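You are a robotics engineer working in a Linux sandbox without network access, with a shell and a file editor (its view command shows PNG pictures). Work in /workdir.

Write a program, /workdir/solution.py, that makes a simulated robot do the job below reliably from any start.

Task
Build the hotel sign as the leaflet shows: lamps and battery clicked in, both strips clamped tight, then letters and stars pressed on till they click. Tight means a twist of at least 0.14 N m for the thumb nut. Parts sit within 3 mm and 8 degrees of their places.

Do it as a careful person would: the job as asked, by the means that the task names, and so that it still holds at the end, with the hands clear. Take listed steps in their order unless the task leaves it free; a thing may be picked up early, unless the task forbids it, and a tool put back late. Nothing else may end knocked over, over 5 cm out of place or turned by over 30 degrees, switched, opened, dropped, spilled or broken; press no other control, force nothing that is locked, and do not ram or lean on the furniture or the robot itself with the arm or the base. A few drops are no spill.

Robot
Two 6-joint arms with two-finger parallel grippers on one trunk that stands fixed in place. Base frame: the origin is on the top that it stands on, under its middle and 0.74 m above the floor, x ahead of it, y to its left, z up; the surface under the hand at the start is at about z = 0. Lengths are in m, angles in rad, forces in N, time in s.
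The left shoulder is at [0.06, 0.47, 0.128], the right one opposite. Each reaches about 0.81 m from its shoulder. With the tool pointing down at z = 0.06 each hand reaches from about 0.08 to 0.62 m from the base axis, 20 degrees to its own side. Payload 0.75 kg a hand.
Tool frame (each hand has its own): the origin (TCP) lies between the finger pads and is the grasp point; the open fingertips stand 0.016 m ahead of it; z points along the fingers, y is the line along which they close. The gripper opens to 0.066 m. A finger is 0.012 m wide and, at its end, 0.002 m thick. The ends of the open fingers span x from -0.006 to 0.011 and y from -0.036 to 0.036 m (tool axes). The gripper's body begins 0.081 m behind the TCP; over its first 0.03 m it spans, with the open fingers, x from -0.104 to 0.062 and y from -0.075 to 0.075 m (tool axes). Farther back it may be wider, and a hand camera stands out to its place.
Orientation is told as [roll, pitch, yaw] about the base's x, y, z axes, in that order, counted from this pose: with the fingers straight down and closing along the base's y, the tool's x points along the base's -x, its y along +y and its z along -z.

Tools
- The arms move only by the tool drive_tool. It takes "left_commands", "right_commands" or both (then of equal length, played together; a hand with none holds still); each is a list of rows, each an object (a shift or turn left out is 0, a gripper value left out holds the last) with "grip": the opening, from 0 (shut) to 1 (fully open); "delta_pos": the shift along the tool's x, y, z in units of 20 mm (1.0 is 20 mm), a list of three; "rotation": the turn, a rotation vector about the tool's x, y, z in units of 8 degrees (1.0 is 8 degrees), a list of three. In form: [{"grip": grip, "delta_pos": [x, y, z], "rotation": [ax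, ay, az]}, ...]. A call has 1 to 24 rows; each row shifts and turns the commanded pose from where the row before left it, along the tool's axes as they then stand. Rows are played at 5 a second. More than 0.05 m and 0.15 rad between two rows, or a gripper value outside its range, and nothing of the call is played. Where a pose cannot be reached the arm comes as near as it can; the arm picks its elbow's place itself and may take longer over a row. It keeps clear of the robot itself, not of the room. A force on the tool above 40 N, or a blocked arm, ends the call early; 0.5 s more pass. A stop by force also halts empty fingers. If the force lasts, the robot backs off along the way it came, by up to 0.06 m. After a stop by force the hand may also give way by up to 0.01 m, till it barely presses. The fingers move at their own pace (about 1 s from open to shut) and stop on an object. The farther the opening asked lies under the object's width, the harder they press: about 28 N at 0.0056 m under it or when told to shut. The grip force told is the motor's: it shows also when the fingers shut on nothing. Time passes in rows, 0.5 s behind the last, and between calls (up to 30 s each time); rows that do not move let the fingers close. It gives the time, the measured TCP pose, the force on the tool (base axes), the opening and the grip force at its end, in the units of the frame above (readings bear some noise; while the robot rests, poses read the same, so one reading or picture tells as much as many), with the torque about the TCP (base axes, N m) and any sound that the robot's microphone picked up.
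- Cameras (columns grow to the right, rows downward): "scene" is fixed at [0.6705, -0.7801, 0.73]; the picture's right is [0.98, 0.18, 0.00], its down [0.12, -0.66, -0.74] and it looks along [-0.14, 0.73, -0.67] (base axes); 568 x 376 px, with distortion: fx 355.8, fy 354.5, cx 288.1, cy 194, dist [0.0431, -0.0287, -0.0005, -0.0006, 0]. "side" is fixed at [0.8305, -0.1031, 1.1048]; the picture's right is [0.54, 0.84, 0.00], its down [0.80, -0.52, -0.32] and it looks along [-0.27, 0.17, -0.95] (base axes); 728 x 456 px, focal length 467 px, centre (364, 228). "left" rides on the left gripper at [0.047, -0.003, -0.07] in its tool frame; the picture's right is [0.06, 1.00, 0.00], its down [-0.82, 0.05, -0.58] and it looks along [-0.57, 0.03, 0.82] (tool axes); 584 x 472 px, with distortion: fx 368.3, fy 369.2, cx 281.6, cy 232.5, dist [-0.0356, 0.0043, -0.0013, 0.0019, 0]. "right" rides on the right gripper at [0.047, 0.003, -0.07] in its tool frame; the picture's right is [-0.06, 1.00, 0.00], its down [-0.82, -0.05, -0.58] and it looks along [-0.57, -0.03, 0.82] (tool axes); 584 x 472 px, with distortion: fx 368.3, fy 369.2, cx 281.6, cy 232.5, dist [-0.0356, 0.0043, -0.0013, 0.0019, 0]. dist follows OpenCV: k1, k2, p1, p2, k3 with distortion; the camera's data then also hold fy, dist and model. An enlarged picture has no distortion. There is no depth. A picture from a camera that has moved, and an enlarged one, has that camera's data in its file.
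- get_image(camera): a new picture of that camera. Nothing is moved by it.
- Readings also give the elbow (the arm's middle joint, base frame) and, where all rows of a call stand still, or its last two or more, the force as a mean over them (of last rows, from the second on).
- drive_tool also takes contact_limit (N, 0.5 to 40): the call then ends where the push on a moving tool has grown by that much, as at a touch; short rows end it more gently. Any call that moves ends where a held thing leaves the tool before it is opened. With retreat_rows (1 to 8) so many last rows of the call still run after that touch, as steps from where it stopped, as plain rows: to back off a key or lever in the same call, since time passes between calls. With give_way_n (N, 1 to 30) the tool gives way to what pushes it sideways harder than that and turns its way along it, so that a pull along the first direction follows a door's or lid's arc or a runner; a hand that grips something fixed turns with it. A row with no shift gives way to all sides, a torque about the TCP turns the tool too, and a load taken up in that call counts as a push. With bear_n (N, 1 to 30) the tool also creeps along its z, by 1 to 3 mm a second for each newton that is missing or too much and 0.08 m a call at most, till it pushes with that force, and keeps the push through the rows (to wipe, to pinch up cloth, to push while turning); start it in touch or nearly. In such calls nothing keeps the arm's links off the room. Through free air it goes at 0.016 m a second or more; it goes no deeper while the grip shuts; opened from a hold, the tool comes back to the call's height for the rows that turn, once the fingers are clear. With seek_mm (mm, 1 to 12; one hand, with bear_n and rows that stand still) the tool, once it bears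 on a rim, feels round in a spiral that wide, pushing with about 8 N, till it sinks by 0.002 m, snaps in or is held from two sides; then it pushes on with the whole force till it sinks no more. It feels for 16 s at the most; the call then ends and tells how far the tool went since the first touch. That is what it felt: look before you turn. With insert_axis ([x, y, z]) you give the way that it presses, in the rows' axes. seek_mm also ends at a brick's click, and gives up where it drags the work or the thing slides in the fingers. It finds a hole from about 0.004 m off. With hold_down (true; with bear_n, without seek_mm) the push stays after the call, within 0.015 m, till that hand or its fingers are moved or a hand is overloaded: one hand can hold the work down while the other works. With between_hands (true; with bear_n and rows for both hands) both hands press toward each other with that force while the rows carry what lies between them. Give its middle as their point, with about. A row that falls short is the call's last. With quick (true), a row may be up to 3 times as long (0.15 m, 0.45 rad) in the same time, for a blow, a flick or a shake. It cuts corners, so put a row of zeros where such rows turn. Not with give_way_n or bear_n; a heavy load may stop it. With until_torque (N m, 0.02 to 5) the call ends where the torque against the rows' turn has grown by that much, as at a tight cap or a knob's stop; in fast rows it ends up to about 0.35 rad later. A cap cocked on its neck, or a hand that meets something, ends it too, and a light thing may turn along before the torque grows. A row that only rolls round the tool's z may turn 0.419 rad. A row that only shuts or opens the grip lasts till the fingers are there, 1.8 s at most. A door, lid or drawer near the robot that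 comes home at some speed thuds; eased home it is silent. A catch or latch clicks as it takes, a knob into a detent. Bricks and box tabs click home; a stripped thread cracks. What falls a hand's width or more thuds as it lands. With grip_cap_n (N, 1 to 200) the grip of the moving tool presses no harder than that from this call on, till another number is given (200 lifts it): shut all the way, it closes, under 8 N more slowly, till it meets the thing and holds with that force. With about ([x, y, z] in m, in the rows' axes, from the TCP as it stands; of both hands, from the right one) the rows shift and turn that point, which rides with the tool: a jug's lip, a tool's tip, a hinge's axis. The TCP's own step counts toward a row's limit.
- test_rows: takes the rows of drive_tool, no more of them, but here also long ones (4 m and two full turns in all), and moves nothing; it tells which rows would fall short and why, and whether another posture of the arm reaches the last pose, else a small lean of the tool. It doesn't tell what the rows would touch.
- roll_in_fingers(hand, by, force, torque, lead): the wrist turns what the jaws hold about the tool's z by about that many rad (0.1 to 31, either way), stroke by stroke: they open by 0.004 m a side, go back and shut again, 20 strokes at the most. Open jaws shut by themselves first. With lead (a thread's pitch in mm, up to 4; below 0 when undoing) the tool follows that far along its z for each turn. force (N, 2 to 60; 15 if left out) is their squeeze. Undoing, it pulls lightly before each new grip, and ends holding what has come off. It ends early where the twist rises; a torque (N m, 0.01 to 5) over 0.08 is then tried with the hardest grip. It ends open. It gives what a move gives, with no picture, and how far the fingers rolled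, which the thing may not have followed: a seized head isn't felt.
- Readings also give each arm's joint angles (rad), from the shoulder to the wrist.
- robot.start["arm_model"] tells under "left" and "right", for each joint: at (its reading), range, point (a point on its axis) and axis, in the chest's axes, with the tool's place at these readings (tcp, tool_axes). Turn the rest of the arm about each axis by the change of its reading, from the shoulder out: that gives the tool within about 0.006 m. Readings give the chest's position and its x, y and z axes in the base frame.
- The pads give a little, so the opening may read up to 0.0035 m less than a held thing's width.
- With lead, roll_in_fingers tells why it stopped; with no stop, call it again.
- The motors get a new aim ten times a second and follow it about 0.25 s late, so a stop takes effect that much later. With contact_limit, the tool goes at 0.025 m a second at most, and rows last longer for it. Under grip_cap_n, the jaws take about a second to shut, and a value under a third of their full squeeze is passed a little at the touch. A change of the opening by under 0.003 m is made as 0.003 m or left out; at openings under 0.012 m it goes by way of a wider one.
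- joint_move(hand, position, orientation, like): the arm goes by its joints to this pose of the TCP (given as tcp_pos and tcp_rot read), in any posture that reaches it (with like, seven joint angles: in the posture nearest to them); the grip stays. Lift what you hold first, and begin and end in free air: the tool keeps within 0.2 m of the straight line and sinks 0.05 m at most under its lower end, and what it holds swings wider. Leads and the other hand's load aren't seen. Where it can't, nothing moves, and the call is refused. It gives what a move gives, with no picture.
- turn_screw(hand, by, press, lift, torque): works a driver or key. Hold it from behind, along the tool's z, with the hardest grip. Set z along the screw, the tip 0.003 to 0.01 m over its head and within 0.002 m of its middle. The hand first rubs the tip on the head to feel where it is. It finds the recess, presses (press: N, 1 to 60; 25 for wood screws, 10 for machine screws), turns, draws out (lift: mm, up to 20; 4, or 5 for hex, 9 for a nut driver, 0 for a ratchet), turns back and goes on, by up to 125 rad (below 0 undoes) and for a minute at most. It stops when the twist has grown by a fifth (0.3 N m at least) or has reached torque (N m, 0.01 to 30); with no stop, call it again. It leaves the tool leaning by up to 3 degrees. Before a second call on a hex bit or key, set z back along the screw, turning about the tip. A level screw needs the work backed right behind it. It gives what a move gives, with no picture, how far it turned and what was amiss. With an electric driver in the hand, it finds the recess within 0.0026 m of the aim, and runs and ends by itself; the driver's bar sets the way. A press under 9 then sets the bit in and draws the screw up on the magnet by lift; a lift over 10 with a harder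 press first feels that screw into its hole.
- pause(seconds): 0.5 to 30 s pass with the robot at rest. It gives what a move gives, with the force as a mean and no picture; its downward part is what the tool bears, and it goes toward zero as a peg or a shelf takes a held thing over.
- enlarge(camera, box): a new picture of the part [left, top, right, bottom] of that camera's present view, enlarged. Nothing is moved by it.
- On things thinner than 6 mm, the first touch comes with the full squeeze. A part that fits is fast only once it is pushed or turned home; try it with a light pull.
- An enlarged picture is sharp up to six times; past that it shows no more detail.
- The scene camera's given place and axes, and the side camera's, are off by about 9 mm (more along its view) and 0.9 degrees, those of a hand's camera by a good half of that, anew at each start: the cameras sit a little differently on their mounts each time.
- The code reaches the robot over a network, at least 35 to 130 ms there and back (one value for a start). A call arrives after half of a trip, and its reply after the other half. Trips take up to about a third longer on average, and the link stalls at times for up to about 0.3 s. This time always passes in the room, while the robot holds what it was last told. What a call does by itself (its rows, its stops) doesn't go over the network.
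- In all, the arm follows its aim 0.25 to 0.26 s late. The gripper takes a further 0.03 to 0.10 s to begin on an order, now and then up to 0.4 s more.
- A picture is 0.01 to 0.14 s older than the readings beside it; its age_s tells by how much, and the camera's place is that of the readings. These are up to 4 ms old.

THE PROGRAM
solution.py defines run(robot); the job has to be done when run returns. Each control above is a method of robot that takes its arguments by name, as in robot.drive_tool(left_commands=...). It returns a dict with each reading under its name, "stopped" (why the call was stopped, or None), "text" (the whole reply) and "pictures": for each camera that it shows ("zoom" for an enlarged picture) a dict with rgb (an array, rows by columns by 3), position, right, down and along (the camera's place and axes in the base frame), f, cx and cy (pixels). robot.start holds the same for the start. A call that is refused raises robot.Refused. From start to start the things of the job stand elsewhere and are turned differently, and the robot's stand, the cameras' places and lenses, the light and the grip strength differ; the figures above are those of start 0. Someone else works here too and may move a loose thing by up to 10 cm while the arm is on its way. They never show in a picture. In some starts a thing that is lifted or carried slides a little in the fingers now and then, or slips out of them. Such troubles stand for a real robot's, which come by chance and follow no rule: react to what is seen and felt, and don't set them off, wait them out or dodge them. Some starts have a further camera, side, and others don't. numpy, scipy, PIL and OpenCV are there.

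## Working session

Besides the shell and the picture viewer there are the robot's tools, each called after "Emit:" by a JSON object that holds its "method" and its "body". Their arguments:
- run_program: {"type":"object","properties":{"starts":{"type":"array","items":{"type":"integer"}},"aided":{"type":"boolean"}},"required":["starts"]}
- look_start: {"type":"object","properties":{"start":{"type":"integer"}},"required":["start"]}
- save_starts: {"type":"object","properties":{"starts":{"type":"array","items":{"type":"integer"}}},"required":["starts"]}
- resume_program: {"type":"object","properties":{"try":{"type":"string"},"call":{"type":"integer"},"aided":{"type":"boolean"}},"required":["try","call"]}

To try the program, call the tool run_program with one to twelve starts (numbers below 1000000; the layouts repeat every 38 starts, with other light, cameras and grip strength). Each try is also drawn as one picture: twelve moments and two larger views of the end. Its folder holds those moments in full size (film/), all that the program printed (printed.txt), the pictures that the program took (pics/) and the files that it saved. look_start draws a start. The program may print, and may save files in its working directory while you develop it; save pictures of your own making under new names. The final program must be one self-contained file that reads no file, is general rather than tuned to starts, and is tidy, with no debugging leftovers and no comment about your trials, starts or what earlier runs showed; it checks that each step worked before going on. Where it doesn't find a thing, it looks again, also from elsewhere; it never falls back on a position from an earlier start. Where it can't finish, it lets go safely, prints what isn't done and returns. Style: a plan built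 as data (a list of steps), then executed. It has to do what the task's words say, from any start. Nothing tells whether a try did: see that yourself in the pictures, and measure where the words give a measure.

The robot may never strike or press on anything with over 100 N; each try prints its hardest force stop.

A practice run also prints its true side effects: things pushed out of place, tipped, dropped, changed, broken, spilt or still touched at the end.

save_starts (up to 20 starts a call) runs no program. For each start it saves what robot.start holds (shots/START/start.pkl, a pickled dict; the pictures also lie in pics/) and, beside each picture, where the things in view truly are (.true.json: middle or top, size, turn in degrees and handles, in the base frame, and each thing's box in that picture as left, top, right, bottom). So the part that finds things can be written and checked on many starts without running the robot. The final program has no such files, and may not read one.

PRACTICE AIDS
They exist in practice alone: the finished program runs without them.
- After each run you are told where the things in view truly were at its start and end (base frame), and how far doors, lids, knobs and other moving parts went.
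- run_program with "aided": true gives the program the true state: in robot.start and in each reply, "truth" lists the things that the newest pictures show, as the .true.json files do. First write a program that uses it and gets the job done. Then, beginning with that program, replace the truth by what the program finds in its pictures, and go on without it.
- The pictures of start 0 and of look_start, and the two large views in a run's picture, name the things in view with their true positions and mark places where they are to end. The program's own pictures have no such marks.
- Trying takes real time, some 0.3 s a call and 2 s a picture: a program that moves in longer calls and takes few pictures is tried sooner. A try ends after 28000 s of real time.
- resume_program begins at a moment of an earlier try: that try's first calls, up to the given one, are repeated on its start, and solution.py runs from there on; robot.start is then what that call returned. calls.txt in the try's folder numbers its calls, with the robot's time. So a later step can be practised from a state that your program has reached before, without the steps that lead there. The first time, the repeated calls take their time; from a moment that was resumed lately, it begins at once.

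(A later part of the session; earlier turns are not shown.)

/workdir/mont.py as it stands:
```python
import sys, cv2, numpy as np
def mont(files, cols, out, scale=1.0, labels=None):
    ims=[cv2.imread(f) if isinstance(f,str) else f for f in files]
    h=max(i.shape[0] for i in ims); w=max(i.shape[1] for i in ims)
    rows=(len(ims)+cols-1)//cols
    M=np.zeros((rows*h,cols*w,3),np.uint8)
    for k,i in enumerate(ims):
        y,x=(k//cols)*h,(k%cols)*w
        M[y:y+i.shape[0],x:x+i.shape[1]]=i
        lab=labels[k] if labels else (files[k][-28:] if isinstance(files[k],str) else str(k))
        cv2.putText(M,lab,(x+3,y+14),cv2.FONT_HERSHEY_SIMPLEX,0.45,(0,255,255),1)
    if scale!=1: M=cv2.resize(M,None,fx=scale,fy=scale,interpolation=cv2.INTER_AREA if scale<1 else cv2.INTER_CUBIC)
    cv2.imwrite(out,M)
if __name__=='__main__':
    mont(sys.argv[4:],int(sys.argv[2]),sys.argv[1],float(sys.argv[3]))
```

```bash
cd /workdir && grep -n "STEP 13" -A75 runs/025_start1/log.txt | cut -c1-200
```

```text
578:STEP 13 tighten that nut call 528 t 510.5 cpu 86 MB 242
579-     l jump #529 t 512.6 tip [366.1 109.5 106.6] dq [   89     2  -117  -237   138 -1071] lag [  2  -7 -21  -1  13 -10] F [-7.4  7.7 -3.5] Mz -0.02 w 65.7 0.2  
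580-  nut height 4.0 miss [  1.5  -1.4 -64.1] case 0.70 [388.  -16.9   0.2 -80.5   0.1] v195
581-     l glide #531 t 514.4 tip [368.6 108.7  68.3] dq [  1  47  56   2 -96 -11] lag [ 2 -1 -2 -5  3 -1] F [ 1.3 -2.2  3.4] Mz 0.0 w 31.9 0.1  
582-  nut height 3.8 miss [ -0.3   0.2 -25.2] case 0.70 [388.5 -16.8   0.1 -80.5   0.1] v196
583-     l glide #533 t 515.9 tip [369.8 108.2  44.4] dq [  4  33  28  -6 -56   5] lag [-1 -6  7  1 -4  1] F [ 1.3 -2.1  4. ] Mz -0.03 w 31.9 0.0  
584-  nut height 4.7 miss [-1.4  0.6 -2. ] case 0.79 [388.5 -16.6  -0.3 -80.5   0.2] v197
585-     l inch #535 t 517.4 tip [367.6 110.5  43.9] dq [ 0  0  2 -1 12  0] lag [  0 -25   5  -3  -2   3] F [ 0.9 -1.9 -0.9] Mz 0.0 w 31.9 0.1  
586-  nut height 5.1 miss [ 0.5 -1.6 -1.2] case 0.76 [388.3 -16.5  -0.2 -80.6   0.2] v198
587-     l inch #537 t 519.0 tip [368.2 108.7  43. ] dq [  0   0   3  -4 -12   0] lag [  0 -25   2  -2   0   4] F [ 4.4 -4.5  1.4] Mz 0.02 w 31.9 0.1  
588-  nut height 5.0 miss [ 0.  -0.1 -0.3] case 0.78 [388.4 -16.8  -0.4 -80.6   0.2] v199
589-     l grip #539 t 520.7 tip [368.3 108.8  42.4] dq [ 0  0  2  0 -2  0] lag [  0 -25   0  -2   2   4] F [ 4.8 -5.2  2.1] Mz 0.06 w 20.5 33.3  
590-     l roll #540 t 524.5 tip [368.7 110.4  41.5] dq [  -2    0    3   -2    0 5594] lag [  2 -25  -3   0   2   2] F [ 3.1 -4.8  0.2] Mz 0.01 w 20.1 32.9  
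591-     l grip #541 t 525.6 tip [369.  110.7  41.5] dq [0 0 0 2 0 0] lag [  2 -25  -3  -2   2   2] F [ 1.4 -2.7 -0.5] Mz -0.01 w 31.9 0.0  
592-     l roll #542 t 529.5 tip [367.1 109.6  41.9] dq [    2    -2     2    -2     0 -5595] lag [  0 -23  -5   0   2  -3] F [ 4.  -4.4 -0.1] Mz -0.01 w 31.9 0.1  
593-  nut height 3.4 miss [-0.3 -1.3  1. ] case 0.77 [387.8 -16.9  -0.2 -80.2   0.2] v200
594-     l inch #544 t 531.1 tip [366.8 109.2  41.7] dq [ 0  0  0 -3  0  0] lag [  0 -25  -5  -3  -5   5] F [ 0.1  0.7 -0.1] Mz -0.01 w 31.9 0.0  
595-  nut height 3.5 miss [ 0.3 -0.8  0.9] case 0.79 [387.8 -16.9  -0.1 -80.3   0.1] v201
596-     l grip #546 t 532.6 tip [366.5 108.9  41.7] dq [ 0  0  0 -2  0  7] lag [  0 -25  -5  -1  -5  -2] F [-0.7  0.9 -0.1] Mz 0.04 w 20.1 33.1  
597-     l roll #547 t 536.4 tip [369.2 110.7  41.1] dq [   0    0    2    2   -5 5588] lag [  0 -25  -7  -3   0   2] F [ 0.3 -0.5  0.1] Mz 0.03 w 20.1 32.8  
598-     l grip #548 t 537.3 tip [368.6 110.1  41.1] dq [ 0  0  0 -4  0  0] lag [  0 -25  -7   1   0   2] F [ 0.1 -0.3 -1.3] Mz -0.04 w 31.9 0.0  
599-     l roll #549 t 541.3 tip [366.9 107.7  41.6] dq [    0    -1     0    -1    -3 -5594] lag [  0 -24  -7   2   3  -4] F [ 2.4 -2.8 -0.1] Mz 0.0 w 31.9 0.2  
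600-  nut height 2.5 miss [0.5 0.6 0.8] case 0.79 [387.8 -17.1  -0.2 -80.4   0.1] v202
601-     l grip #551 t 543.0 tip [366.7 108.3  41.7] dq [0 0 0 1 3 0] lag [  0 -24  -7   1   0  -4] F [-1.6  1.8 -0.6] Mz -0.02 w 20.1 32.7  
602-     l roll #552 t 547.0 tip [369.8 110.6  41.2] dq [   0    1    0    6   -2 5594] lag [  0 -25  -7  -5   2   2] F [ 1.7 -1.9  0.1] Mz 0.03 w 20.1 33.2  
603-     l grip #553 t 547.9 tip [368.9 110.5  41.1] dq [ 0 -1  2 -4  0  0] lag [  0 -24  -9  -1   2   2] F [ 2.9 -3.8 -0. ] Mz 0.01 w 31.9 0.1  
604-     l roll #554 t 551.9 tip [367.  108.5  41.1] dq [    0     0     0     0    -1 -5590] lag [  0 -24  -9  -1   3  -8] F [ 1.3 -1.1 -1.1] Mz -0.02 w 31.9 0.1  
605-  nut height 1.7 miss [-0.   0.3  0.6] case 0.77 [387.5 -16.8  -0.3 -80.4   0.1] v203
606-     l grip #556 t 553.4 tip [367.4 108.6  42.2] dq [ 0  0 -2  2  3 -9] lag [  0 -24  -7  -3   0   1] F [-1.8  2.3 -0.6] Mz -0.01 w 20.1 33.2  
607-     l roll #557 t 557.4 tip [368.4 110.1  42.1] dq [  -2    0    0    0    2 5597] lag [  2 -24  -7  -3  -2   4] F [ 0.1 -0.6  0. ] Mz -0.01 w 20.1 32.4  
608-     l grip #558 t 558.4 tip [368.1 109.3  42.1] dq [ 0  0  0 -4 -2  2] lag [  2 -24  -7   1   0   2] F [ 0.2 -0.5 -1.2] Mz 0.02 w 31.9 0.0  
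609-     l roll #559 t 562.3 tip [367.7 108.3  42.2] dq [    2     0     0     4    -2 -5595] lag [  0 -24  -7  -3   2  -3] F [ 1.6 -1.8 -0.3] Mz -0.01 w 31.9 0.0  
610-  nut height 0.8 miss [-1.3  0.1  0.3] case 0.78 [387.4 -17.   -0.2 -80.2   0.1] v204
611-     l grip #561 t 564.0 tip [367.  107.6  42.3] dq [ 0  0  0 -5  0  1] lag [  0 -24  -7   2   2  -4] F [-1.8  1.5 -0.3] Mz 0.01 w 20.1 33.7  
612-     l roll #562 t 568.0 tip [368.8 109.7  42.2] dq [  -2    0    0    5    2 5592] lag [  2 -24  -7  -3   0   4] F [-0.5 -0.2  0. ] Mz 0.05 w 20.1 33.7  
613-     l grip #563 t 568.9 tip [368.9 108.4  42.2] dq [ 0  0  0 -4 -5  2] lag [  2 -24  -7   1   5   2] F [ 1.6 -2.8 -1. ] Mz 0.03 w 31.9 0.0  
614-     l roll #564 t 572.9 tip [367.4 108.   42.3] dq [    2     0     0     2     3 -5592] lag [  0 -24  -7  -1   2  -6] F [ 1.4 -1.5 -0.2] Mz -0.04 w 31.9 0.0  
615-  nut height -0.6 miss [-1.8 -0.3  0.1] case 0.79 [386.9 -17.5  -0.1 -80.    0. ] v205
616-     l inch #566 t 574.4 tip [366.5 107.6  42.4] dq [ 0  0  0 -5  2  4] lag [  0 -25  -7  -4   8   1] F [ 3.6 -4.   0.1] Mz -0.01 w 31.9 0.0  
617-  nut height -0.6 miss [-1.   0.1 -0.2] case 0.78 [386.7 -17.6  -0.2 -80.    0. ] v206
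618-     l grip #568 t 576.0 tip [366.2 107.1  43.6] dq [ 0 -2  0 -3  0  1] lag [  0 -23  -7  -1   8   0] F [ 4.  -4.9 -0.2] Mz -0.01 w 20.1 33.3  
619-     l roll #569 t 579.7 tip [367.7 109.8  43.5] dq [   0    0    0    1    5 5585] lag [  0 -23  -7  -2   3   4] F [-3.2  3.  -0.2] Mz 0.03 w 20.1 33.2  
620-     l grip #570 t 580.7 tip [367.7 110.4  43.5] dq [0 0 0 2 2 4] lag [  0 -23  -7  -4   1   0] F [-3.   3.5 -3.2] Mz 0.06 w 31.9 0.0  
621-     l roll #571 t 584.6 tip [365.9 107.4  44.1] dq [    0     0    -2    -3    -2 -5589] lag [  0 -23  -5  -1   3 -11] F [ 0.9 -0.8  0. ] Mz -0.03 w 31.9 0.0  
622-  nut height -1.1 miss [-1.3  0.5 -0.8] case 0.79 [386.7 -17.1  -0.1 -79.6   0.2] v207
623-     l inch #573 t 586.2 tip [365.3 106.9  43.7] dq [ 0  0  0 -4  0  0] lag [  0 -25  -5  -1  10   1] F [ 3.7 -4.1 -0.9] Mz 0.01 w 31.9 0.0  
624-  nut height -1.1 miss [-0.8  0.9 -0.9] case 0.77 [386.6 -17.2  -0.1 -79.7   0.1] v208
625-     l grip #575 t 587.9 tip [364.9 106.6  43.6] dq [-2  0  0  2  0 -1] lag [  2 -25  -5  -3  10   2] F [ 3.9 -5.  -0.2] Mz -0.01 w 20.1 33.5  
626-     l roll #576 t 591.0 tip [368.7 119.9  42.9] dq [   9    0    2   10   13 4276] lag [  0 -25  -4   0   0   0] F [0.2 3.3 0.3] Mz -0.01 w 2.2 2.1 stopped in row 13 (left hand): the torque grew 
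627-     l roll #577 t 592.1 tip [369.2 119.3  42.9] dq [  0   0   0   0   0 190] lag [  0 -25  -4   0   0  10] F [ 0.8  2.6 -1.2] Mz 0.04 w 0.0 26.5  
628-     l roll #578 t 593.3 tip [370.4 118.5  43.4] dq [  2   0  -2  -2   0 194] lag [ -2 -25  -2   2   0   6] F [ 1.5  2.2 -0.6] Mz 0.04 w 0.0 25.3  
629-     l roll #579 t 594.4 tip [370.6 117.8  43.4] dq [  0   0   0   0   0 190] lag [ -2 -25  -2   2   0  10] F [ 2.   3.2 -0.3] Mz 0.05 w 0.0 25.6  
630-     l roll #580 t 595.5 tip [370.7 117.1  43.4] dq [  0   0   0   0   0 188] lag [ -2 -25  -2   2   0  12] F [ 1.9  2.9 -0.2] Mz -0.01 w 0.0 25.6  
631-     l roll #581 t 596.7 tip [370.7 116.3  43.4] dq [  0   0   0   0   0 191] lag [ -2 -25  -2   2   0   9] F [ 1.9  2.9 -0.3] Mz 0.01 w 0.0 25.5  
632-     l roll #582 t 597.8 tip [370.7 115.1  44. ] dq [  0   0  -2  -1   1 195] lag [ -2 -25   0   3  -1   5] F [ 1.   2.3 -0.5] Mz 0.0 w 0.0 25.0  
633-     l roll #583 t 599.0 tip [369.7 113.9  44. ] dq [  0   0   0  -4   0 192] lag [ -2 -25   0   7  -1   8] F [ 0.1  2.9 -0.9] Mz 0.07 w 0.0 25.8  
634-     l grip #584 t 600.1 tip [371.4 117.   44. ] dq [5 0 0 5 6 4] lag [ -7 -25   0   2  -7   4] F [0.5 5.2 0.5] Mz -0.04 w 31.3 0.0  
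635-     l roll #585 t 604.1 tip [362.8 108.5  43.5] dq [  -16     0     2   -10    -7 -5633] lag [  9 -25  -2  12   0   3] F [ 2.8 -3.5  1.3] Mz -0.05 w 31.9 0.0  
636-   case 0.04 None err [-1.2 -0.1  0.1 -1.2 -1.5 -3.1] v209
637-!!! TROUBLE in see_nut the case can't be made out v210
638-     l grip #587 t 605.5 tip [363.4 108.4  43.5] dq [ 0  0  0  2 -2  0] lag [  9 -25  -2  10   2   3] F [ 3.  -3.9  1.4] Mz -0.02 w 48.0 0.1  
639-     l glide #588 t 606.7 tip [362.3 110.3  71.6] dq [  2 -33 -44  -2  85  -5] lag [  7 -48 -19   5   7   0] F [-0.4  0.7 -4.7] Mz -0.04 w 48.0 0.1  
640-     l jump #589 t 609.7 tip [371.8 448.5 219.9] dq [ 785 -590  292   28  274 3032] lag [  5 -29  -1  -1   4   5] F [ 7.4 -0.8  1.3] Mz 0.01 w 48.0 0.0  
641-     r jump #590 t 611.4 tip [360.3 -84.6 145.5] dq [ 858  694 -709  -28   88 -141] lag [  3  -6 -14  -2   1  -7] F [ -9.2 -12.5  -4.7] Mz -0.03 w 36.3 0.0  
642-     r grip #591 t 612.6 tip [360.1 -84.  146.1] dq [ 2  0 -2 -2  0 -6] lag [  1  -6 -12   0   1  -1] F [-6.5 -9.2 -3.3] Mz 0.0 w 66.0 0.1  
643-   case 0.09 [384.3 -25.8  -0.1 -79.7   0.2] err [ 2.   0.1 -0.1 -1.8  2.6 -1.3] v211
644-     r jump #593 t 617.7 tip [ 370.7 -449.2  220.9] dq [-887 -701  718   21  -72  154] lag [ -6 -29   1   5  -2   2] F [8.6 0.1 4.3] Mz 0.05 w 66.0 0.1  
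645-     l jump #594 t 619.6 tip [361.3 123.5 191. ] dq [-1000   557  -543   494   126  1082] lag [ -4  -2 -17   9   7   2] F [-5.1 11.6 -4.6] Mz -0.07 w 48.0 0.0  
646-     l grip #595 t 620.7 tip [361.8 123.3 191.3] dq [ 0  1 -2  2  0  0] lag [ -4  -3 -15   7   7   2] F [-5.7 10.8 -4. ] Mz -0.08 w 66.0 0.1  
647-  shots v212
648-     l jump #597 t 624.6 tip [362.7  98.2 107.6] dq [  198     4   175  -491  -323 -4093] lag [  3 -18   1  -5  -1  -4] F [ 3.6 -5.9  2.5] Mz 0.0 w 66.0 0.1  
649-   case 0.12 None err [-1.9  0.4 -0.7 -1.2 -1.3 -3.8] v213
650-!!! TROUBLE in see_nut the case can't be made out v214
651-     l jump #599 t 628.0 tip [373.  449.1 221.3] dq [ 816 -571  380   -3  192 3019] lag [  3 -28   3  -2   6   9] F [ 8.6 -1.2  3.4] Mz 0.04 w 66.0 0.0  
652-     r jump #600 t 629.7 tip [375.2 -97.8 145.7] dq [ 822  675 -676  -45   58 -435] lag [  4  -5 -15  -5   1  -4] F [ -8.7 -10.4  -5.5] Mz 0.0 w 66.0 0.1  
653-   case 0.86 [384.3 -26.   -0.1 -79.6   0.2] err [ 2.1  0.1 -0.1 -2.1  2.6 -1.2] v215
```

```bash
cd /workdir && for r in 025_start5 025_start22 025_start37 024_start27; do echo == $r; grep -B3 -A6 "torque grew" runs/$r/log.txt | cut -c1-190; done
```

```text
== 025_start5
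     l roll #579 t 629.6 tip [433.7 113.7  43. ] dq [    0     0    -2     0    -2 -5600] lag [  0 -24  -2   0   3  -3] F [ 2.5 -2.3  0.6] Mz -0.05 w 32.0 0.2  
  nut height -0.8 miss [-0.8 -0.1 -0.3] case 0.67 [433.2 -13.8   0.1 -89.    0.2] v196
     l grip #581 t 631.3 tip [432.7 113.3  42.8] dq [-2  0  0  0  2 -2] lag [  2 -24  -2   0   1  -1] F [ 1.  -1.1  0.4] Mz -0.01 w 20.2 29.6  
     l roll #582 t 634.6 tip [437.3 126.1  42.3] dq [   9    0    2   12    7 4477] lag [  0 -24  -4   0   0   0] F [2.4 1.5 5.3] Mz -0.34 w 19.1 30.1 stopped in row 14 (left hand): the torq
     l roll #583 t 635.8 tip [439.4 125.3  42.3] dq [  2   0   0   0  -7 148] lag [ -2 -24  -4   0   7  52] F [ 7.5 -4.2  1.9] Mz 0.21 w 17.6 29.4  
     l roll #584 t 637.0 tip [439.7 124.8  42.3] dq [  0   0   0   0   0 145] lag [ -2 -24  -4   0   7  55] F [0.8 2.  0.2] Mz 0.33 w 16.2 30.1  
     l roll #585 t 638.2 tip [438.5 124.6  42.3] dq [ -2   0   0   0   3 -12] lag [  0 -24  -4   0   4  12] F [1.  2.5 0.3] Mz -0.25 w 16.2 30.1  
     l grip #586 t 639.2 tip [436.8 122.8  42.3] dq [ -2   0   0  -7   0 -18] lag [  2 -24  -4   7   4  30] F [ 4.  -2.5  1.2] Mz -0.01 w 32.4 0.0  
     l glide #587 t 640.4 tip [436.  123.7  71.7] dq [  0 -25 -57   0  89 -21] lag [  2 -50 -15   7   5  25] F [-0.9  1.8 -5.6] Mz 0.0 w 32.4 0.0  
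STEP 14 put on a thumb nut call 587 t 640.4 cpu 100 MB 238
--
     r inch #655 t 747.3 tip [ 438.6 -145.5   42. ] dq [ 0  0  0  3  5 -7] lag [  0 -26  -5   4   5   1] F [ 0.8  1.4 -1.1] Mz 0.0 w 32.0 0.1  
  nut height 0.5 miss [-0.3  0.2  0.6] case 0.80 [431.5 -15.7   0.  -88.6   0.2] v218
     r grip #657 t 748.9 tip [ 438.  -145.6   41.9] dq [0 0 0 2 3 0] lag [  0 -26  -5   2   2   1] F [-1.1 -0.6 -0.4] Mz -0.02 w 20.5 29.9  
     r roll #658 t 752.0 tip [ 431.8 -145.6   41.4] dq [  -4    0    2    3    0 4280] lag [  0 -26  -4   0   0   0] F [-1.4 -0.9  0.2] Mz -0.19 w 20.5 29.9 stopped in row 13 (right hand): t
     r roll #659 t 753.2 tip [ 432.6 -145.6   41.3] dq [  2   0   0  -7   0 153] lag [ -2 -26  -4   7   0  47] F [ 0.7 -1.7  3.5] Mz 0.4 w 20.5 30.3  
     r roll #660 t 754.4 tip [ 432.6 -145.6   41.3] dq [ 0  0  0  0  0 -1] lag [ -2 -26  -4   7   0   1] F [-0.3 -1.9  0.2] Mz -0.15 w 20.5 30.5  
     r grip #661 t 755.7 tip [ 431.4 -145.    41.4] dq [  0   0   0   6   2 -14] lag [ -2 -26  -4   1  -2  15] F [-1.  -1.4 -0.9] Mz -0.06 w 31.7 0.0  
     r glide #662 t 757.1 tip [ 430.8 -145.4   72.9] dq [  0 -31 -56   0  91 -13] lag [ -2 -51 -14   1   6  17] F [ 1.8  0.8 -4.2] Mz 0.01 w 31.7 0.1  
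STEP 16 set the case within reach call 662 t 757.1 cpu 109 MB 238
  DRAG [431 -16   0 -89   0] ('->', [449, 11, 0, -97, 0], 'left', [-95, -36, 22], 'lean', 0, 3)
== 025_start22
     r roll #552 t 606.1 tip [ 562.  -255.6   41.1] dq [    0     0    -2     0    -3 -5590] lag [  0 -25  -8   2   4  -6] F [4.2 1.8 0.5] Mz -0.03 w 32.0 0.0  
  nut height -1.3 miss [0.9 0.2 1.6] case 0.80 [ 465.2 -164.    -0.1  135.7    0.1] v176
     r grip #554 t 607.7 tip [ 561.1 -255.4   41. ] dq [ 0  0  0  2  3 -7] lag [  0 -25  -8   0   1   1] F [-6.8 -3.2 -0.4] Mz -0.02 w 20.7 33.3  
     r roll #555 t 610.9 tip [ 556.4 -254.3   41.1] dq [  -3    0    0   -4   -1 4273] lag [  0 -26  -4   0   0   0] F [6.3 2.2 1.7] Mz -0.17 w 20.3 33.3 stopped in row 13 (right hand): the 
     r roll #556 t 612.0 tip [ 556.8 -254.1   41.1] dq [  0   0   0   0   1 167] lag [  0 -26  -4   0  -1  33] F [-5.4 -3.   0.3] Mz 0.28 w 20.3 33.0  
     r roll #557 t 613.2 tip [ 556.3 -254.3   40.5] dq [0 0 2 0 0 0] lag [  0 -26  -6   0  -1   0] F [11.4  5.6  6.6] Mz -0.22 w 20.3 32.9  
     r grip #558 t 614.1 tip [ 556.  -254.4   39. ] dq [  0   0   5   0  -5 -16] lag [  0 -26 -11   0   4  16] F [10.1  5.   3. ] Mz -0.06 w 32.0 0.0  
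     r glide #559 t 615.3 tip [ 553.6 -254.4   70. ] dq [  1 -21 -66   2  96   0] lag [ -1 -49 -26  -2  11  16] F [-1.7 -0.3 -5.4] Mz 0.03 w 32.0 0.0  
STEP 14 put on a thumb nut call 559 t 615.3 cpu 86 MB 244
  route nut [ 647 -330    8   47    0] ('right', 'lean', 15, 'open', 37, 'tip', [1, 0, 5], 'elbow 0.75')
--
     r roll #627 t 713.0 tip [376.1 -70.6  42.3] dq [   -2    -1     2     2    -2 -5599] lag [  0 -22  -8   1   3  -1] F [-1.6 -2.3 -1.3] Mz 0.02 w 32.0 0.1  
  nut height -0.7 miss [-0.8 -0.6  0.4] case 0.75 [ 465.8 -164.7    0.1  135.7    0.1] v199
     r grip #629 t 715.0 tip [376.1 -70.6  41.6] dq [0 1 0 0 0 0] lag [  0 -23  -8   1   3  -1] F [-2.8 -3.6 -1. ] Mz 0.02 w 20.3 33.0  
     r roll #630 t 718.2 tip [363.4 -67.1  41.9] dq [   9   -1    1   11    3 4274] lag [  0 -27  -4   0   0   0] F [-4.4  0.1  3.1] Mz -0.31 w 19.9 32.4 stopped in row 14 (right hand): the 
     r roll #631 t 719.3 tip [364.7 -67.4  41.9] dq [  0   0   0  -6   0 140] lag [  0 -27  -4   6   0  60] F [-0.9  0.7 -0.1] Mz 0.41 w 19.9 33.3  
     r roll #632 t 720.5 tip [364.2 -66.8  41.9] dq [  0   0   0   4  -1 -16] lag [  0 -27  -4   2   1  16] F [-1.   3.2  2.3] Mz -0.22 w 19.5 32.9  
     r grip #633 t 721.5 tip [367.2 -69.2  41.9] dq [-4  0  0 -9  0 -9] lag [  4 -27  -4  11   1  25] F [-0.8  0.4 -0. ] Mz 0.01 w 31.6 0.1  
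     r glide #634 t 722.6 tip [366.6 -70.2  71.6] dq [ -1 -23 -62   2  96  -5] lag [  5 -57  -9   9   0  30] F [-0.3 -0.8 -5.4] Mz 0.02 w 31.6 0.1  
STEP 16 set the case within reach call 634 t 722.6 cpu 96 MB 244
  DRAG [ 466 -165    0  136    0] None
== 025_start37
     r inch #540 t 601.9 tip [ 484.2 -128.    42.4] dq [  0   0  12   2 -14   0] lag [  0 -26   0   5  -3  -3] F [7.9 6.6 2.3] Mz 0.04 w 32.0 0.0  
  nut height -1.3 miss [-0.5  0.3 -0.1] case 0.64 [474.3   1.8  -0.3  92.5   0.2] v189
     r grip #542 t 603.5 tip [ 484.  -127.9   42.6] dq [0 0 0 1 1 0] lag [  0 -26   0   4  -4  -3] F [ 0.1 -0.5  0.3] Mz 0.03 w 20.5 33.1  
     r roll #543 t 606.7 tip [ 477.  -124.9   42.2] dq [   1    0    2    4   -5 4285] lag [  0 -26  -4   0   0   0] F [-6.  -3.1 -0.1] Mz -0.12 w 20.1 33.2 stopped in row 14 (right hand): t
     r roll #544 t 607.8 tip [ 477.1 -124.    42.2] dq [  0   0   0   3   0 160] lag [  0 -26  -4  -3   0  40] F [-3.5 -2.   0.2] Mz 0.2 w 20.1 33.1  
     r roll #545 t 609.0 tip [ 477.8 -123.8   42.2] dq [  0   0   0  -1   0 159] lag [  0 -26  -4  -2   0  41] F [3.5 3.2 1.2] Mz 0.28 w 19.8 33.2  
     r roll #546 t 610.1 tip [ 477.8 -123.8   42.2] dq [ 0  0  0  0  0 -3] lag [  0 -26  -4  -2   0   3] F [-0.2  1.7 -0.1] Mz -0.21 w 19.8 32.6  
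     r grip #547 t 611.1 tip [ 478.  -124.2   42.2] dq [  0   0   0  -2   0 -16] lag [  0 -26  -4   0   0  19] F [-0.7  0.3 -0.3] Mz -0.01 w 32.0 0.1  
     r glide #548 t 612.3 tip [ 477.3 -126.2   71.3] dq [ -3 -18 -65   2  91 -16] lag [  3 -50 -20  -2   7  21] F [-0.7 -0.1 -4.7] Mz -0.02 w 32.0 0.1  
STEP 14 put on a thumb nut call 548 t 612.3 cpu 90 MB 249
--
     l inch #642 t 739.7 tip [468.6 127.6  41.3] dq [  0  -1   0   0 -10  -9] lag [  0 -25 -11  -3   1   0] F [ 2.3 -1.2  0.7] Mz -0.02 w 32.0 0.1  
  nut height -1.3 miss [-0.6  0.1  1.4] case 0.81 [473.4   0.3   0.4  93.3   0.2] v220
     l grip #644 t 741.4 tip [468.3 127.5  41.1] dq [ 0  0  0 -1  0  0] lag [  0 -25 -11  -2   1   0] F [-0.   0.9 -0.1] Mz 0.01 w 20.1 32.6  
     l roll #645 t 744.7 tip [475.4 139.5  40.8] dq [  13    1   -1    8   -2 4643] lag [  0 -26  -4   0   0   0] F [1.7 2.5 4.6] Mz -0.04 w 12.9 32.3 stopped in row 14 (left hand): the torq
     l roll #646 t 746.0 tip [476.1 139.8  41.3] dq [  1  -1   0   2   2 186] lag [  0 -26  -4   0   0   0] F [4.2 0.8 0.9] Mz -0.04 w 0.0 25.8 stopped in row 3 (left hand): the held thing l
     l roll #647 t 747.1 tip [477.4 139.7  41.3] dq [  2   0   0   0  -2 196] lag [ -2 -26  -4   0   2   4] F [ 1.9 -1.5  0.8] Mz 0.01 w 0.0 25.7  
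     l roll #648 t 748.3 tip [477.4 139.   41.9] dq [  0   0  -2   0   3 194] lag [ -2 -26  -2   0  -1   6] F [-4.3  4.4 -2. ] Mz 0.03 w 0.0 26.1  
     l roll #649 t 749.4 tip [478.5 137.9  41.9] dq [  0   0   0   2  -5 193] lag [ -2 -26  -2  -2   4   7] F [ 5.9 -4.4  1.7] Mz 0.01 w 0.0 25.6  
     l roll #650 t 750.6 tip [477.5 137.7  41.3] dq [  0   0   2   0   2 194] lag [ -2 -26  -4  -2   2   6] F [ 2.1 -0.9  0.4] Mz -0.01 w 0.0 25.8  
     l grip #651 t 752.6 tip [485.8 147.7  41.3] dq [18  0  0 16 -2  2] lag [-20 -26  -4 -18   4   4] F [3.4 3.1 1.2] Mz 0.02 w 31.0 0.1  
--
     l glide #665 t 770.9 tip [496.7 110.2  42.5] dq [ -2   9  65   0 -72  -4] lag [-1 -7 -1 -4 -1  0] F [ 2.  -1.8  3.6] Mz -0.02 w 32.0 0.1  
  nut height -1.5 miss [ 0.7  0.3 -0.1] case 0.83 [489.8 -16.9   0.3  87.7   0.2] v227
     l grip #667 t 772.4 tip [496.9 111.7  41.9] dq [2 0 2 1 0 0] lag [-3 -7 -3 -5 -1  0] F [-5.   4.9  1. ] Mz -0.01 w 20.8 33.3  
     l roll #668 t 773.5 tip [495.1 108.5  40.8] dq [ -3   2   0  -3  -7 372] lag [  0 -26  -4   0   0   0] F [-3.6  3.6 -2.5] Mz -0.29 w 20.1 32.5 stopped in row 3 (left hand): the torque g
     l roll #669 t 774.6 tip [493.7 109.8  40.8] dq [  1   0   0   0   7 148] lag [ -1 -26  -4   0  -7  52] F [-9.6  7.1 -5.1] Mz 0.32 w 20.1 33.5  
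     l roll #670 t 775.8 tip [493.2 109.7  41.4] dq [  0   0  -2  -2   4 -10] lag [ -1 -26  -2   2 -11  10] F [-13.2  10.1  -7. ] Mz -0.09 w 20.1 33.2  
     l grip #671 t 776.7 tip [493.8 110.4  41.4] dq [  0   0   0   4   0 -16] lag [ -1 -26  -2  -2 -11  26] F [-5.9  4.4 -1.9] Mz -0.01 w 32.0 0.0  
     l glide #672 t 777.9 tip [492.1 112.   69. ] dq [  0   0 -92   1 108   2] lag [ -1 -13 -17  -3   2  24] F [ 3.  -3.3  2.1] Mz -0.01 w 32.0 0.0  
STEP 16 set the case within reach call 672 t 777.9 cpu 110 MB 249
  DRAG [490 -17   0  88   0] ('->', [419, 60, 0, 90, 0], 'left', [44, 35, 24], 'lean', 15, 7)
== 024_start27
     l roll #636 t 763.1 tip [463.8 153.3  41. ] dq [    0     0     0     3     2 -5593] lag [  0 -23  -8  -2   3  -4] F [ 2.5 -1.8  0.3] Mz -0.03 w 32.0 0.1  
  nut height -1.3 miss [ 0.4 -0.5  1.6] case 0.53 [539.5  50.5   0.4 -53.8   0.2] v183
     l grip #638 t 764.9 tip [463.6 153.2  40.9] dq [ 0  0  0 -1  0  0] lag [  0 -23  -8  -1   3  -4] F [ 0.3  0.3 -0.1] Mz 0.03 w 20.2 32.0  
     l roll #639 t 768.2 tip [463.9 157.9  40.9] dq [  -2    0    0   -2   -4 4434] lag [  0 -25  -4   0   0   0] F [ 0.4 -0.2 -0.5] Mz -0.35 w 20.5 31.6 stopped in row 14 (left hand): the t
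     l roll #640 t 769.4 tip [464.2 158.1  41. ] dq [  0   0   0   2   2 131] lag [  0 -25  -4  -2  -2  69] F [-2.9  1.1  0.8] Mz 0.48 w 20.2 32.1  
     l roll #641 t 770.6 tip [463.7 158.6  40.4] dq [  0   0   2   0   0 -28] lag [  0 -25  -6  -2  -2  28] F [ 1.5 -1.3  1.9] Mz -0.03 w 20.2 32.1  
     l grip #642 t 771.6 tip [464.6 158.1  40.4] dq [ 0  0  0  1 -5 -7] lag [  0 -25  -6  -3   3  35] F [ 3.8 -3.5  1.6] Mz -0.01 w 32.2 0.0  
     l glide #643 t 772.9 tip [464.5 158.3  71.6] dq [  0 -25 -63   0  92 -26] lag [  0 -51 -13  -3   8  30] F [-0.3  0.7 -4.7] Mz -0.02 w 32.2 0.2  
STEP 14 put on a thumb nut call 643 t 772.9 cpu 98 MB 256
  route nut [ 656 -176    6   12    1] ('right', 'lean', 36, 'open', 37, 'tip', [2, 0, 6], 'elbow 0.92')
--
     r roll #770 t 966.1 tip [ 459.5 -130.6   43.9] dq [    0    -1    -2    -2    -1 -5592] lag [  0 -29  -5   1   2  -3] F [4.7 4.5 0.5] Mz -0.01 w 32.2 0.1  
  nut height -0.0 miss [-0.2  0.  -1.4] case 0.73 [447.9  -1.2   0.1 -86.7   0.2] v216
     r grip #772 t 967.7 tip [ 459.2 -131.1   43.2] dq [ 0  0  2 -1  0  0] lag [  0 -29  -7   2   2  -3] F [6.  5.4 0.6] Mz -0.02 w 20.7 32.4  
     r roll #773 t 971.2 tip [ 454.2 -128.7   42.6] dq [   0    0    2    1   -2 4812] lag [  0 -30  -4   0   0   0] F [3.8 2.5 2.6] Mz -0.1 w 20.2 32.0 stopped in row 15 (right hand): the t
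     r roll #774 t 972.4 tip [ 454.8 -128.6   42.6] dq [  0   0   0   0   0 164] lag [  0 -30  -4   0   0  36] F [1.6 1.3 0.5] Mz 0.18 w 20.0 31.9  
     r roll #775 t 973.6 tip [ 455.4 -128.5   42.6] dq [  0   0   0   0   0 157] lag [  0 -30  -4   0   0  43] F [1.5 1.  1. ] Mz 0.28 w 20.0 31.7  
     r roll #776 t 974.8 tip [ 455.4 -128.5   42.6] dq [ 0  0  0  0  0 -2] lag [  0 -30  -4   0   0   2] F [2.2 2.5 1.8] Mz -0.19 w 20.0 31.9  
     r grip #777 t 975.8 tip [ 455.7 -128.3   42.6] dq [  0   0   0   0  -2 -14] lag [  0 -30  -4   0   2  16] F [2.7 2.  1.3] Mz -0.03 w 32.0 0.0  
     r glide #778 t 977.0 tip [ 455.6 -128.4   72.4] dq [  0 -19 -68   0  94 -19] lag [  0 -62  -6   0   0  15] F [ 0.9  0.9 -4.8] Mz -0.01 w 32.0 0.1  
STEP 16 set the case within reach call 778 t 977.0 cpu 123 MB 272
```

```bash
cd /workdir && python3 mont.py tmp/o.png 3 0.9 runs/025_start1/v208*.jpg runs/025_start1/v209*.jpg runs/025_start1/v211*.jpg runs/025_start1/v212*.jpg runs/025_start1/v213*.jpg runs/025_start1/v215*.jpg; grep -v "^     " runs/025_start1/log.txt | tail -32 | cut -c1-170
```

```text
  nut height -1.1 miss [-0.8  0.9 -0.9] case 0.77 [386.6 -17.2  -0.1 -79.7   0.1] v208
   case 0.04 None err [-1.2 -0.1  0.1 -1.2 -1.5 -3.1] v209
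!!! TROUBLE in see_nut the case can't be made out v210
   case 0.09 [384.3 -25.8  -0.1 -79.7   0.2] err [ 2.   0.1 -0.1 -1.8  2.6 -1.3] v211
  shots v212
   case 0.12 None err [-1.9  0.4 -0.7 -1.2 -1.3 -3.8] v213
!!! TROUBLE in see_nut the case can't be made out v214
   case 0.86 [384.3 -26.   -0.1 -79.6   0.2] err [ 2.1  0.1 -0.1 -2.1  2.6 -1.2] v215
  shots v216
   case 0.11 None err [-1.9  0.4 -0.7 -1.2 -1.3 -3.8] v217
!!! TROUBLE in see_nut the case can't be made out v218
   case 0.84 [384.8 -25.7  -0.2 -79.6   0. ] err [ 2.1  0.1 -0.2 -2.1  2.6 -1.2] v219
  shots v220
   case 0.11 None err [-1.9  0.4 -0.7 -1.2 -1.3 -3.8] v221
!!! TROUBLE in see_nut the case can't be made out v222
   case 0.84 [385.  -25.8   0.  -79.5   0.1] err [ 2.1  0.1 -0.2 -2.1  2.6 -1.2] v223
  shots v224
   case 0.11 None err [-1.9  0.4 -0.7 -1.2 -1.3 -3.8] v225
!!! TROUBLE in see_nut the case can't be made out v226
   case 0.85 [384.9 -25.3  -0.  -79.5   0.1] err [ 2.1  0.1 -0.2 -2.2  2.6 -1.2] v227
  shots v228
   case 0.11 None err [-1.9  0.4 -0.7 -1.2 -1.3 -3.8] v229
!!! TROUBLE in see_nut the case can't be made out v230
   case 0.82 [385.1 -25.    0.2 -79.6   0. ] err [ 2.1  0.1 -0.2 -2.2  2.6 -1.2] v231
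  shots v232
   case 0.11 None err [-1.9  0.4 -0.7 -1.2 -1.3 -3.8] v233
!!! TROUBLE in see_nut the case can't be made out v234
   case 0.85 [385.  -25.4  -0.  -79.6   0.1] err [ 2.2  0.1 -0.2 -2.2  2.6 -1.2] v235
  shots v236
   case 0.11 None err [-1.9  0.4 -0.7 -1.2 -1.3 -3.8] v237
!!! TROUBLE in see_nut the case can't be made out v238
FAILED
```

View /workdir/tmp/o.png

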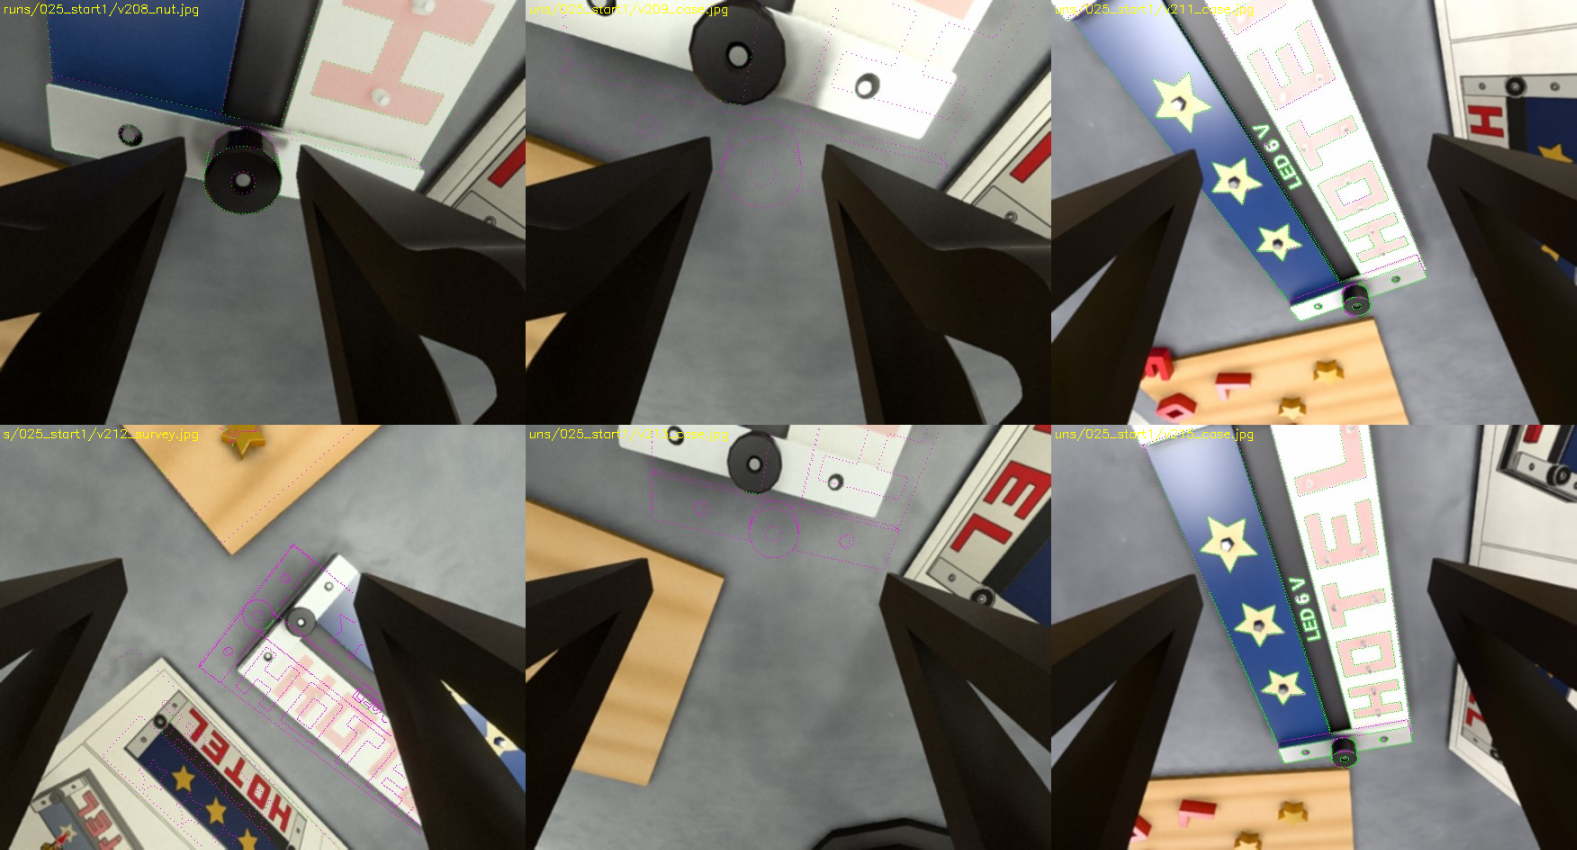

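```bash
cd /workdir && sed -n '/STEP 5/,$p' runs/025_start8/log.txt | grep -v "^     " | cut -c1-190 | head -90
```

```text
STEP 5 click in a lamp call 153 t 187.9 cpu 41 MB 230
  route lamp [487 151   1   0  18] ('left', 'lean', 11, 'open', 57, 'tip', [0, 2, 7], 'elbow 0.80')
  thing 0.65 [490.  150.8   9.3  -0.4  87.2] change [  3.7  -2.7   7.5 -69.5   2.1   1.5] v051
  route lamp [490 151   9   0  87] ('left', 'lean', -17, 'open', 57, 'tip', [0, 3, 9], 'elbow 1.16')
  thing 0.62 [489.9 159.6   3.    0.5  16.7] change [ -0.2   6.8   8.5 103.8  -2.1  -0.2] v052
  route lamp [490 160   3   1  17] ('left', 'lean', 11, 'open', 57, 'tip', [0, -2, 7], 'elbow 1.14')
  thing 0.57 [488.9 151.8   8.4  -0.5  87.7] change [  -0.9   -5.9    7.5 -104.3    2.     0.1] v053
  route lamp [489 152   8  -1  88] ('left', 'lean', 33, 'open', 57, 'tip', [0, 3, 8], 'elbow 1.34')
  thing 0.64 [488.5 151.3   8.3  -0.5  87.1] change [-0.4  0.  -0.5  0.6 -0.   0. ] v054
  thing 0.65 [489.3 152.1  16.5  -0.6  88.7] change [ 0.7 -8.1  1.3 -1.6  0.1 -0. ] v055
  load 0.68 K [12.7  1.7 20.5] v056
  onward 4.5 ([312, 193, 4, 60, 25], 'REST', 'lean', -32, 'elbow 1.31') tip [ 1.7  0.6 10. ] firm [0.5]
  route lamp [313 192   0  60   0] ('left', 'lean', 22, 'open', 57, 'tip', [0, -1, 6], 'elbow 2.08')
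  thing 0.70 [307.  196.6   2.5  59.1   0.5] change [ 0.5  7.3  2.5 -0.5  0.  -0.6] v057
  thing 0.64 [305.8 197.7   1.4  59.1   0.1] change [ 0.3  1.7 -1.1  0.4 -0.  -0. ] v058
  load 0.61 K [ 0.2 -0.  21.4] v059
  onward 1.1 ([492, 16, 7, 85, 0], 'SEAT', 'lean', 22, 'elbow 0.66') tip [-0.  -1.4  6.9] firm [0.2]
  sight 0.52 rel [ -2.4  11.2 101.3  -3.7  -0.5  -0. ] K [13.   0.3  6.6] case 0.79 [454.3 -10.3  -0.  -95.6   0.1] v060
  sight 0.56 rel [-1.6  1.7 30.   5.2 -1.3 -0.1] K [15.4  0.7  2.3] case 0.70 [453.8  -9.5   0.  -95.6   0.2] v061
  sight 0.55 rel [-4.4  4.7 29.3 -0.3  0.4 -0. ] K [15.2  0.8  2.4] case 0.70 [454.3 -10.   -0.  -95.9   0.2] v062
!!! TROUBLE in enter the lamp has slid in the fingers v063
  onward 4.8 ([453, -19, 41, 24, 0], 'REST', 'lean', 24, 'elbow 0.90') tip [  0.1   5.1 -16.5] firm [inf]
!!! REFUSED joint_move it found no way there; nothing moved
   case 0.76 [452.5  -9.1  -0.2 -95.6   0.2] err [-1.9 -0.2  0.1  5.3  0.2  5.2] v064
  shots v065
  route lamp [452 -13  23  25   0] ('left', 'lean', 28, 'open', 57, 'tip', [0, -2, 7], 'elbow 1.00')
  thing 0.59 [451.4 -12.8  24.3  24.1   0.4] change [-0.9  0.1  1.1 -0.7  0.3 -0.4] v066
  thing 0.60 [450.1 -11.8  23.2  24.5   9.1] change [-0.7  1.4 -1.1  9.3  1.2  0.4] v067
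  load 0.47 K [-1.7 -0.1 20.6] v068
  onward 3.0 ([490, 17, 7, 84, 0], 'SEAT', 'lean', 39, 'elbow 1.02') tip [-0.1 -1.3  7.6] firm [0.2]
!!! REFUSED joint_move it found no way there; nothing moved
  sight 0.55 rel [ 0.9 28.7 60.  -0.9 -0.5  0.1] K [-1.7 -0.  21.7] case 0.86 [452.7  -9.3   0.  -95.8   0. ] v069
  sight 0.54 rel [ -3.   -0.5  34.5 -12.1  -0.9   0.2] K [ 8.2  2.8 13.6] case 0.75 [452.2  -9.3  -0.1 -95.8   0.3] v070
  sight 0.55 rel [-2.1  1.4 19.3  1.1 -0.4 -0.1] K [ 7.   3.  14.5] case 0.69 [452.3  -9.2   0.  -95.7   0.1] v071
!!! TROUBLE in enter the lamp has slid in the fingers v072
  onward 1.8 ([312, 180, 4, 0, 0], 'REST', 'lean', 26, 'elbow 2.00') tip [ 2.9  2.3 -2.2] firm [inf]
   case 0.84 [452.3 -10.   -0.2 -95.7   0.1] err [-1.8 -0.2 -0.   5.3  0.2  5.3] v073
  shots v074
  route lamp [321 182   3   0   2] ('left', 'lean', 24, 'open', 57, 'tip', [0, -1, 6], 'elbow 1.96')
  thing 0.66 [319.2 180.5   0.6   0.1   0. ] change [-1.7 -1.2 -2.3  1.5  0.1 -0.1] v075
  thing 0.66 [319.6 180.1   1.1  -0.2   0.3] change [ 0.4 -0.5  0.5  0.3 -0.  -0.3] v076
  load 0.60 K [ 0.7  0.1 21.6] v077
  onward 1.1 ([490, 16, 7, 84, 0], 'SEAT', 'lean', 22, 'elbow 0.67') tip [-0.  -0.7  6.9] firm [0.2]
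!!! REFUSED joint_move it found no way there; nothing moved
  sight 0.53 rel [-1.6 12.  96.9 -4.3  0.   0. ] K [13.5  1.3  6.8] case 0.80 [452.7  -9.7  -0.  -95.7   0.3] v078
  sight 0.56 rel [-1.9  2.  26.3  5.2 -1.1 -0.1] K [17.1  2.2  1.2] case 0.67 [452.5 -10.    0.  -95.7   0.2] v079
  sight 0.55 rel [-3.   4.4 26.3  0.6  0.5 -0.1] K [15.5  2.3  2.6] case 0.70 [453.5 -10.3  -0.1 -95.9   0.3] v080
!!! TROUBLE in enter the lamp has slid in the fingers v081
  onward 1.7 ([312, 180, 18, 0, 0], 'REST', 'lean', 24, 'elbow 2.00') tip [  2.2   5.4 -16.4] firm [inf]
!!! REFUSED joint_move it found no way there; nothing moved
   case 0.84 [453.3  -9.9   0.3 -95.8   0. ] err [-1.8 -0.1  0.   5.3  0.3  5.3] v082
  shots v083
  route lamp [319 187   3   1   0] ('left', 'lean', 28, 'open', 57, 'tip', [0, -2, 7], 'elbow 2.02')
  thing 0.71 [315.9 185.2   0.2   0.3   0.1] change [-3.2 -1.6 -3.   0.4  0.3 -0.2] v084
  thing 0.66 [316.8 185.    1.4   0.2   0.2] change [ 0.9 -0.2  1.2  0.1  0.  -0.2] v085
  load 0.66 K [ 0.1 -0.1 21.3] v086
  onward 0.9 ([491, 16, 7, 84, 0], 'SEAT', 'lean', 27, 'elbow 0.80') tip [-0.1 -0.8  7. ] firm [0.2]
!!! REFUSED joint_move it found no way there; nothing moved
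  sight 0.54 rel [ 4.  17.7 88.1 -8.5 -1.1 -0. ] K [ 9.1 -2.6 12.2] case 0.83 [453.8  -9.7   0.  -95.8   0.3] v087
  sight 0.58 rel [ 1.1  1.6 23.5  6.6 -1.  -0.1] K [10.5 -2.   9. ] case 0.70 [453.4  -9.7   0.  -95.8   0.1] v088
  sight 0.45 rel [-1.5  0.4 22.1 -2.   0.6  0.2] K [ 9.  -2.1  9.5] case 0.70 [452.8 -10.    0.  -95.8   0.2] v089
!!! TROUBLE in enter the lamp has slid in the fingers v090
  onward 4.8 ([452, -19, 31, 24, 0], 'REST', 'lean', 23, 'elbow 0.88') tip [-2.3  2.2 -7.4] firm [inf]
!!! REFUSED joint_move it found no way there; nothing moved
   case 0.79 [453.4  -9.6  -0.  -95.8   0. ] err [-1.8 -0.1  0.   5.3  0.3  5.3] v091
  shots v092
  route lamp [451 -19  24  25   0] ('left', 'lean', 28, 'open', 57, 'tip', [0, -2, 7], 'elbow 0.98')
  thing 0.58 [449.3 -17.8  22.2  24.8   0.2] change [-1.5  1.7 -1.4  0.2 -0.  -0.4] v093
!!! TROUBLE in see_thing the lamp isn't where it was v094
   case 0.78 [453.6 -10.3  -0.1 -95.9   0. ] err [-1.8 -0.1  0.   5.3  0.3  5.3] v095
  find {'lamp': 1} lamp 0.71/1.00 [450 -19  22  25   0]
  shots v096
  route lamp [450 -19  22  25   0] ('left', 'lean', 28, 'open', 57, 'tip', [0, -2, 7], 'elbow 0.99')
  thing 0.58 [448.9 -17.8  22.7  24.8   0.2] change [-0.8  1.4  0.6  0.2  0.1 -0.3] v097
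!!! TROUBLE in see_thing the lamp isn't where it was v098
   case 0.79 [454.1 -10.3  -0.2 -95.8   0.2] err [-1.8 -0.2 -0.   5.3  0.3  5.3] v099
  find {'lamp': 1} lamp 0.72/1.00 [450 -18  23  25   0]
  shots v100
  route lamp [450 -18  23  25   0] ('left', 'lean', 28, 'open', 57, 'tip', [0, -2, 7], 'elbow 1.00')
  thing 0.55 [449.5 -18.4  23.3  24.8   0.2] change [-1.  -0.4  0.5  0.2  0.1 -0.4] v101
!!! TROUBLE in see_thing the lamp isn't where it was v102
   case 0.79 [453.5 -10.    0.1 -95.9   0.1] err [-1.8 -0.2  0.   5.3  0.3  5.3] v103
  find {'lamp': 1} lamp 0.72/1.00 [450 -18  23  25   0]
  shots v104
  route lamp [450 -18  23  25   0] ('left', 'lean', 22, 'open', 57, 'tip', [0, -1, 6], 'elbow 0.85')
  thing 0.56 [449.5 -19.1  22.6  25.2   5.8] change [-1.1 -1.1 -0.5 -5.   2.6 -0.1] v105
!!! TROUBLE in see_thing the lamp isn't where it was v106
FAILED
```

```bash
cd /workdir && cat tmp/show.py; python3 tmp/show.py 025_start8 lamp 70 51 54 55 56 57 58 59 60 61 66 76 77 2>&1 | tail -3
```

```text
from dev import *
import glob
def show(run,specs,out='tmp/o.png',cols=3,r=110,scale=2):
    ims=[]
    for n,kinds in specs:
        f=glob.glob(f'runs/{run}/v{n:03d}_*.pkl')[0]; v,P=loadv(f)
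        def shp(k):
            if k!='case': return HANDLED[k]
            s=case_shape()
            for kk,seat in v.built: s.add(SHAPES[kk],seat)
            return s.done()
        c=v.pixels(np.zeros(3),P[0]) if kinds[0]!='case' else v.size/2
        im=draw(v,[(shp(k),T) for k,T in zip(kinds,P)],scale,(c[0],c[1],r)); cv2.putText(im,str(n),(5,20),0,0.7,(0,255,255),2); ims.append(im)
    while len(ims)%cols: ims.append(0*ims[0])
    cv2.imwrite(out,np.vstack([np.hstack(ims[i:i+cols]) for i in range(0,len(ims),cols)]))
if __name__=='__main__':
    run,kinds=sys.argv[1],sys.argv[2].split(','); r=int(sys.argv[3])
    show(run,[(int(n),kinds) for n in sys.argv[4:]],r=r,scale=2 if r<130 else 1,cols=3)
```

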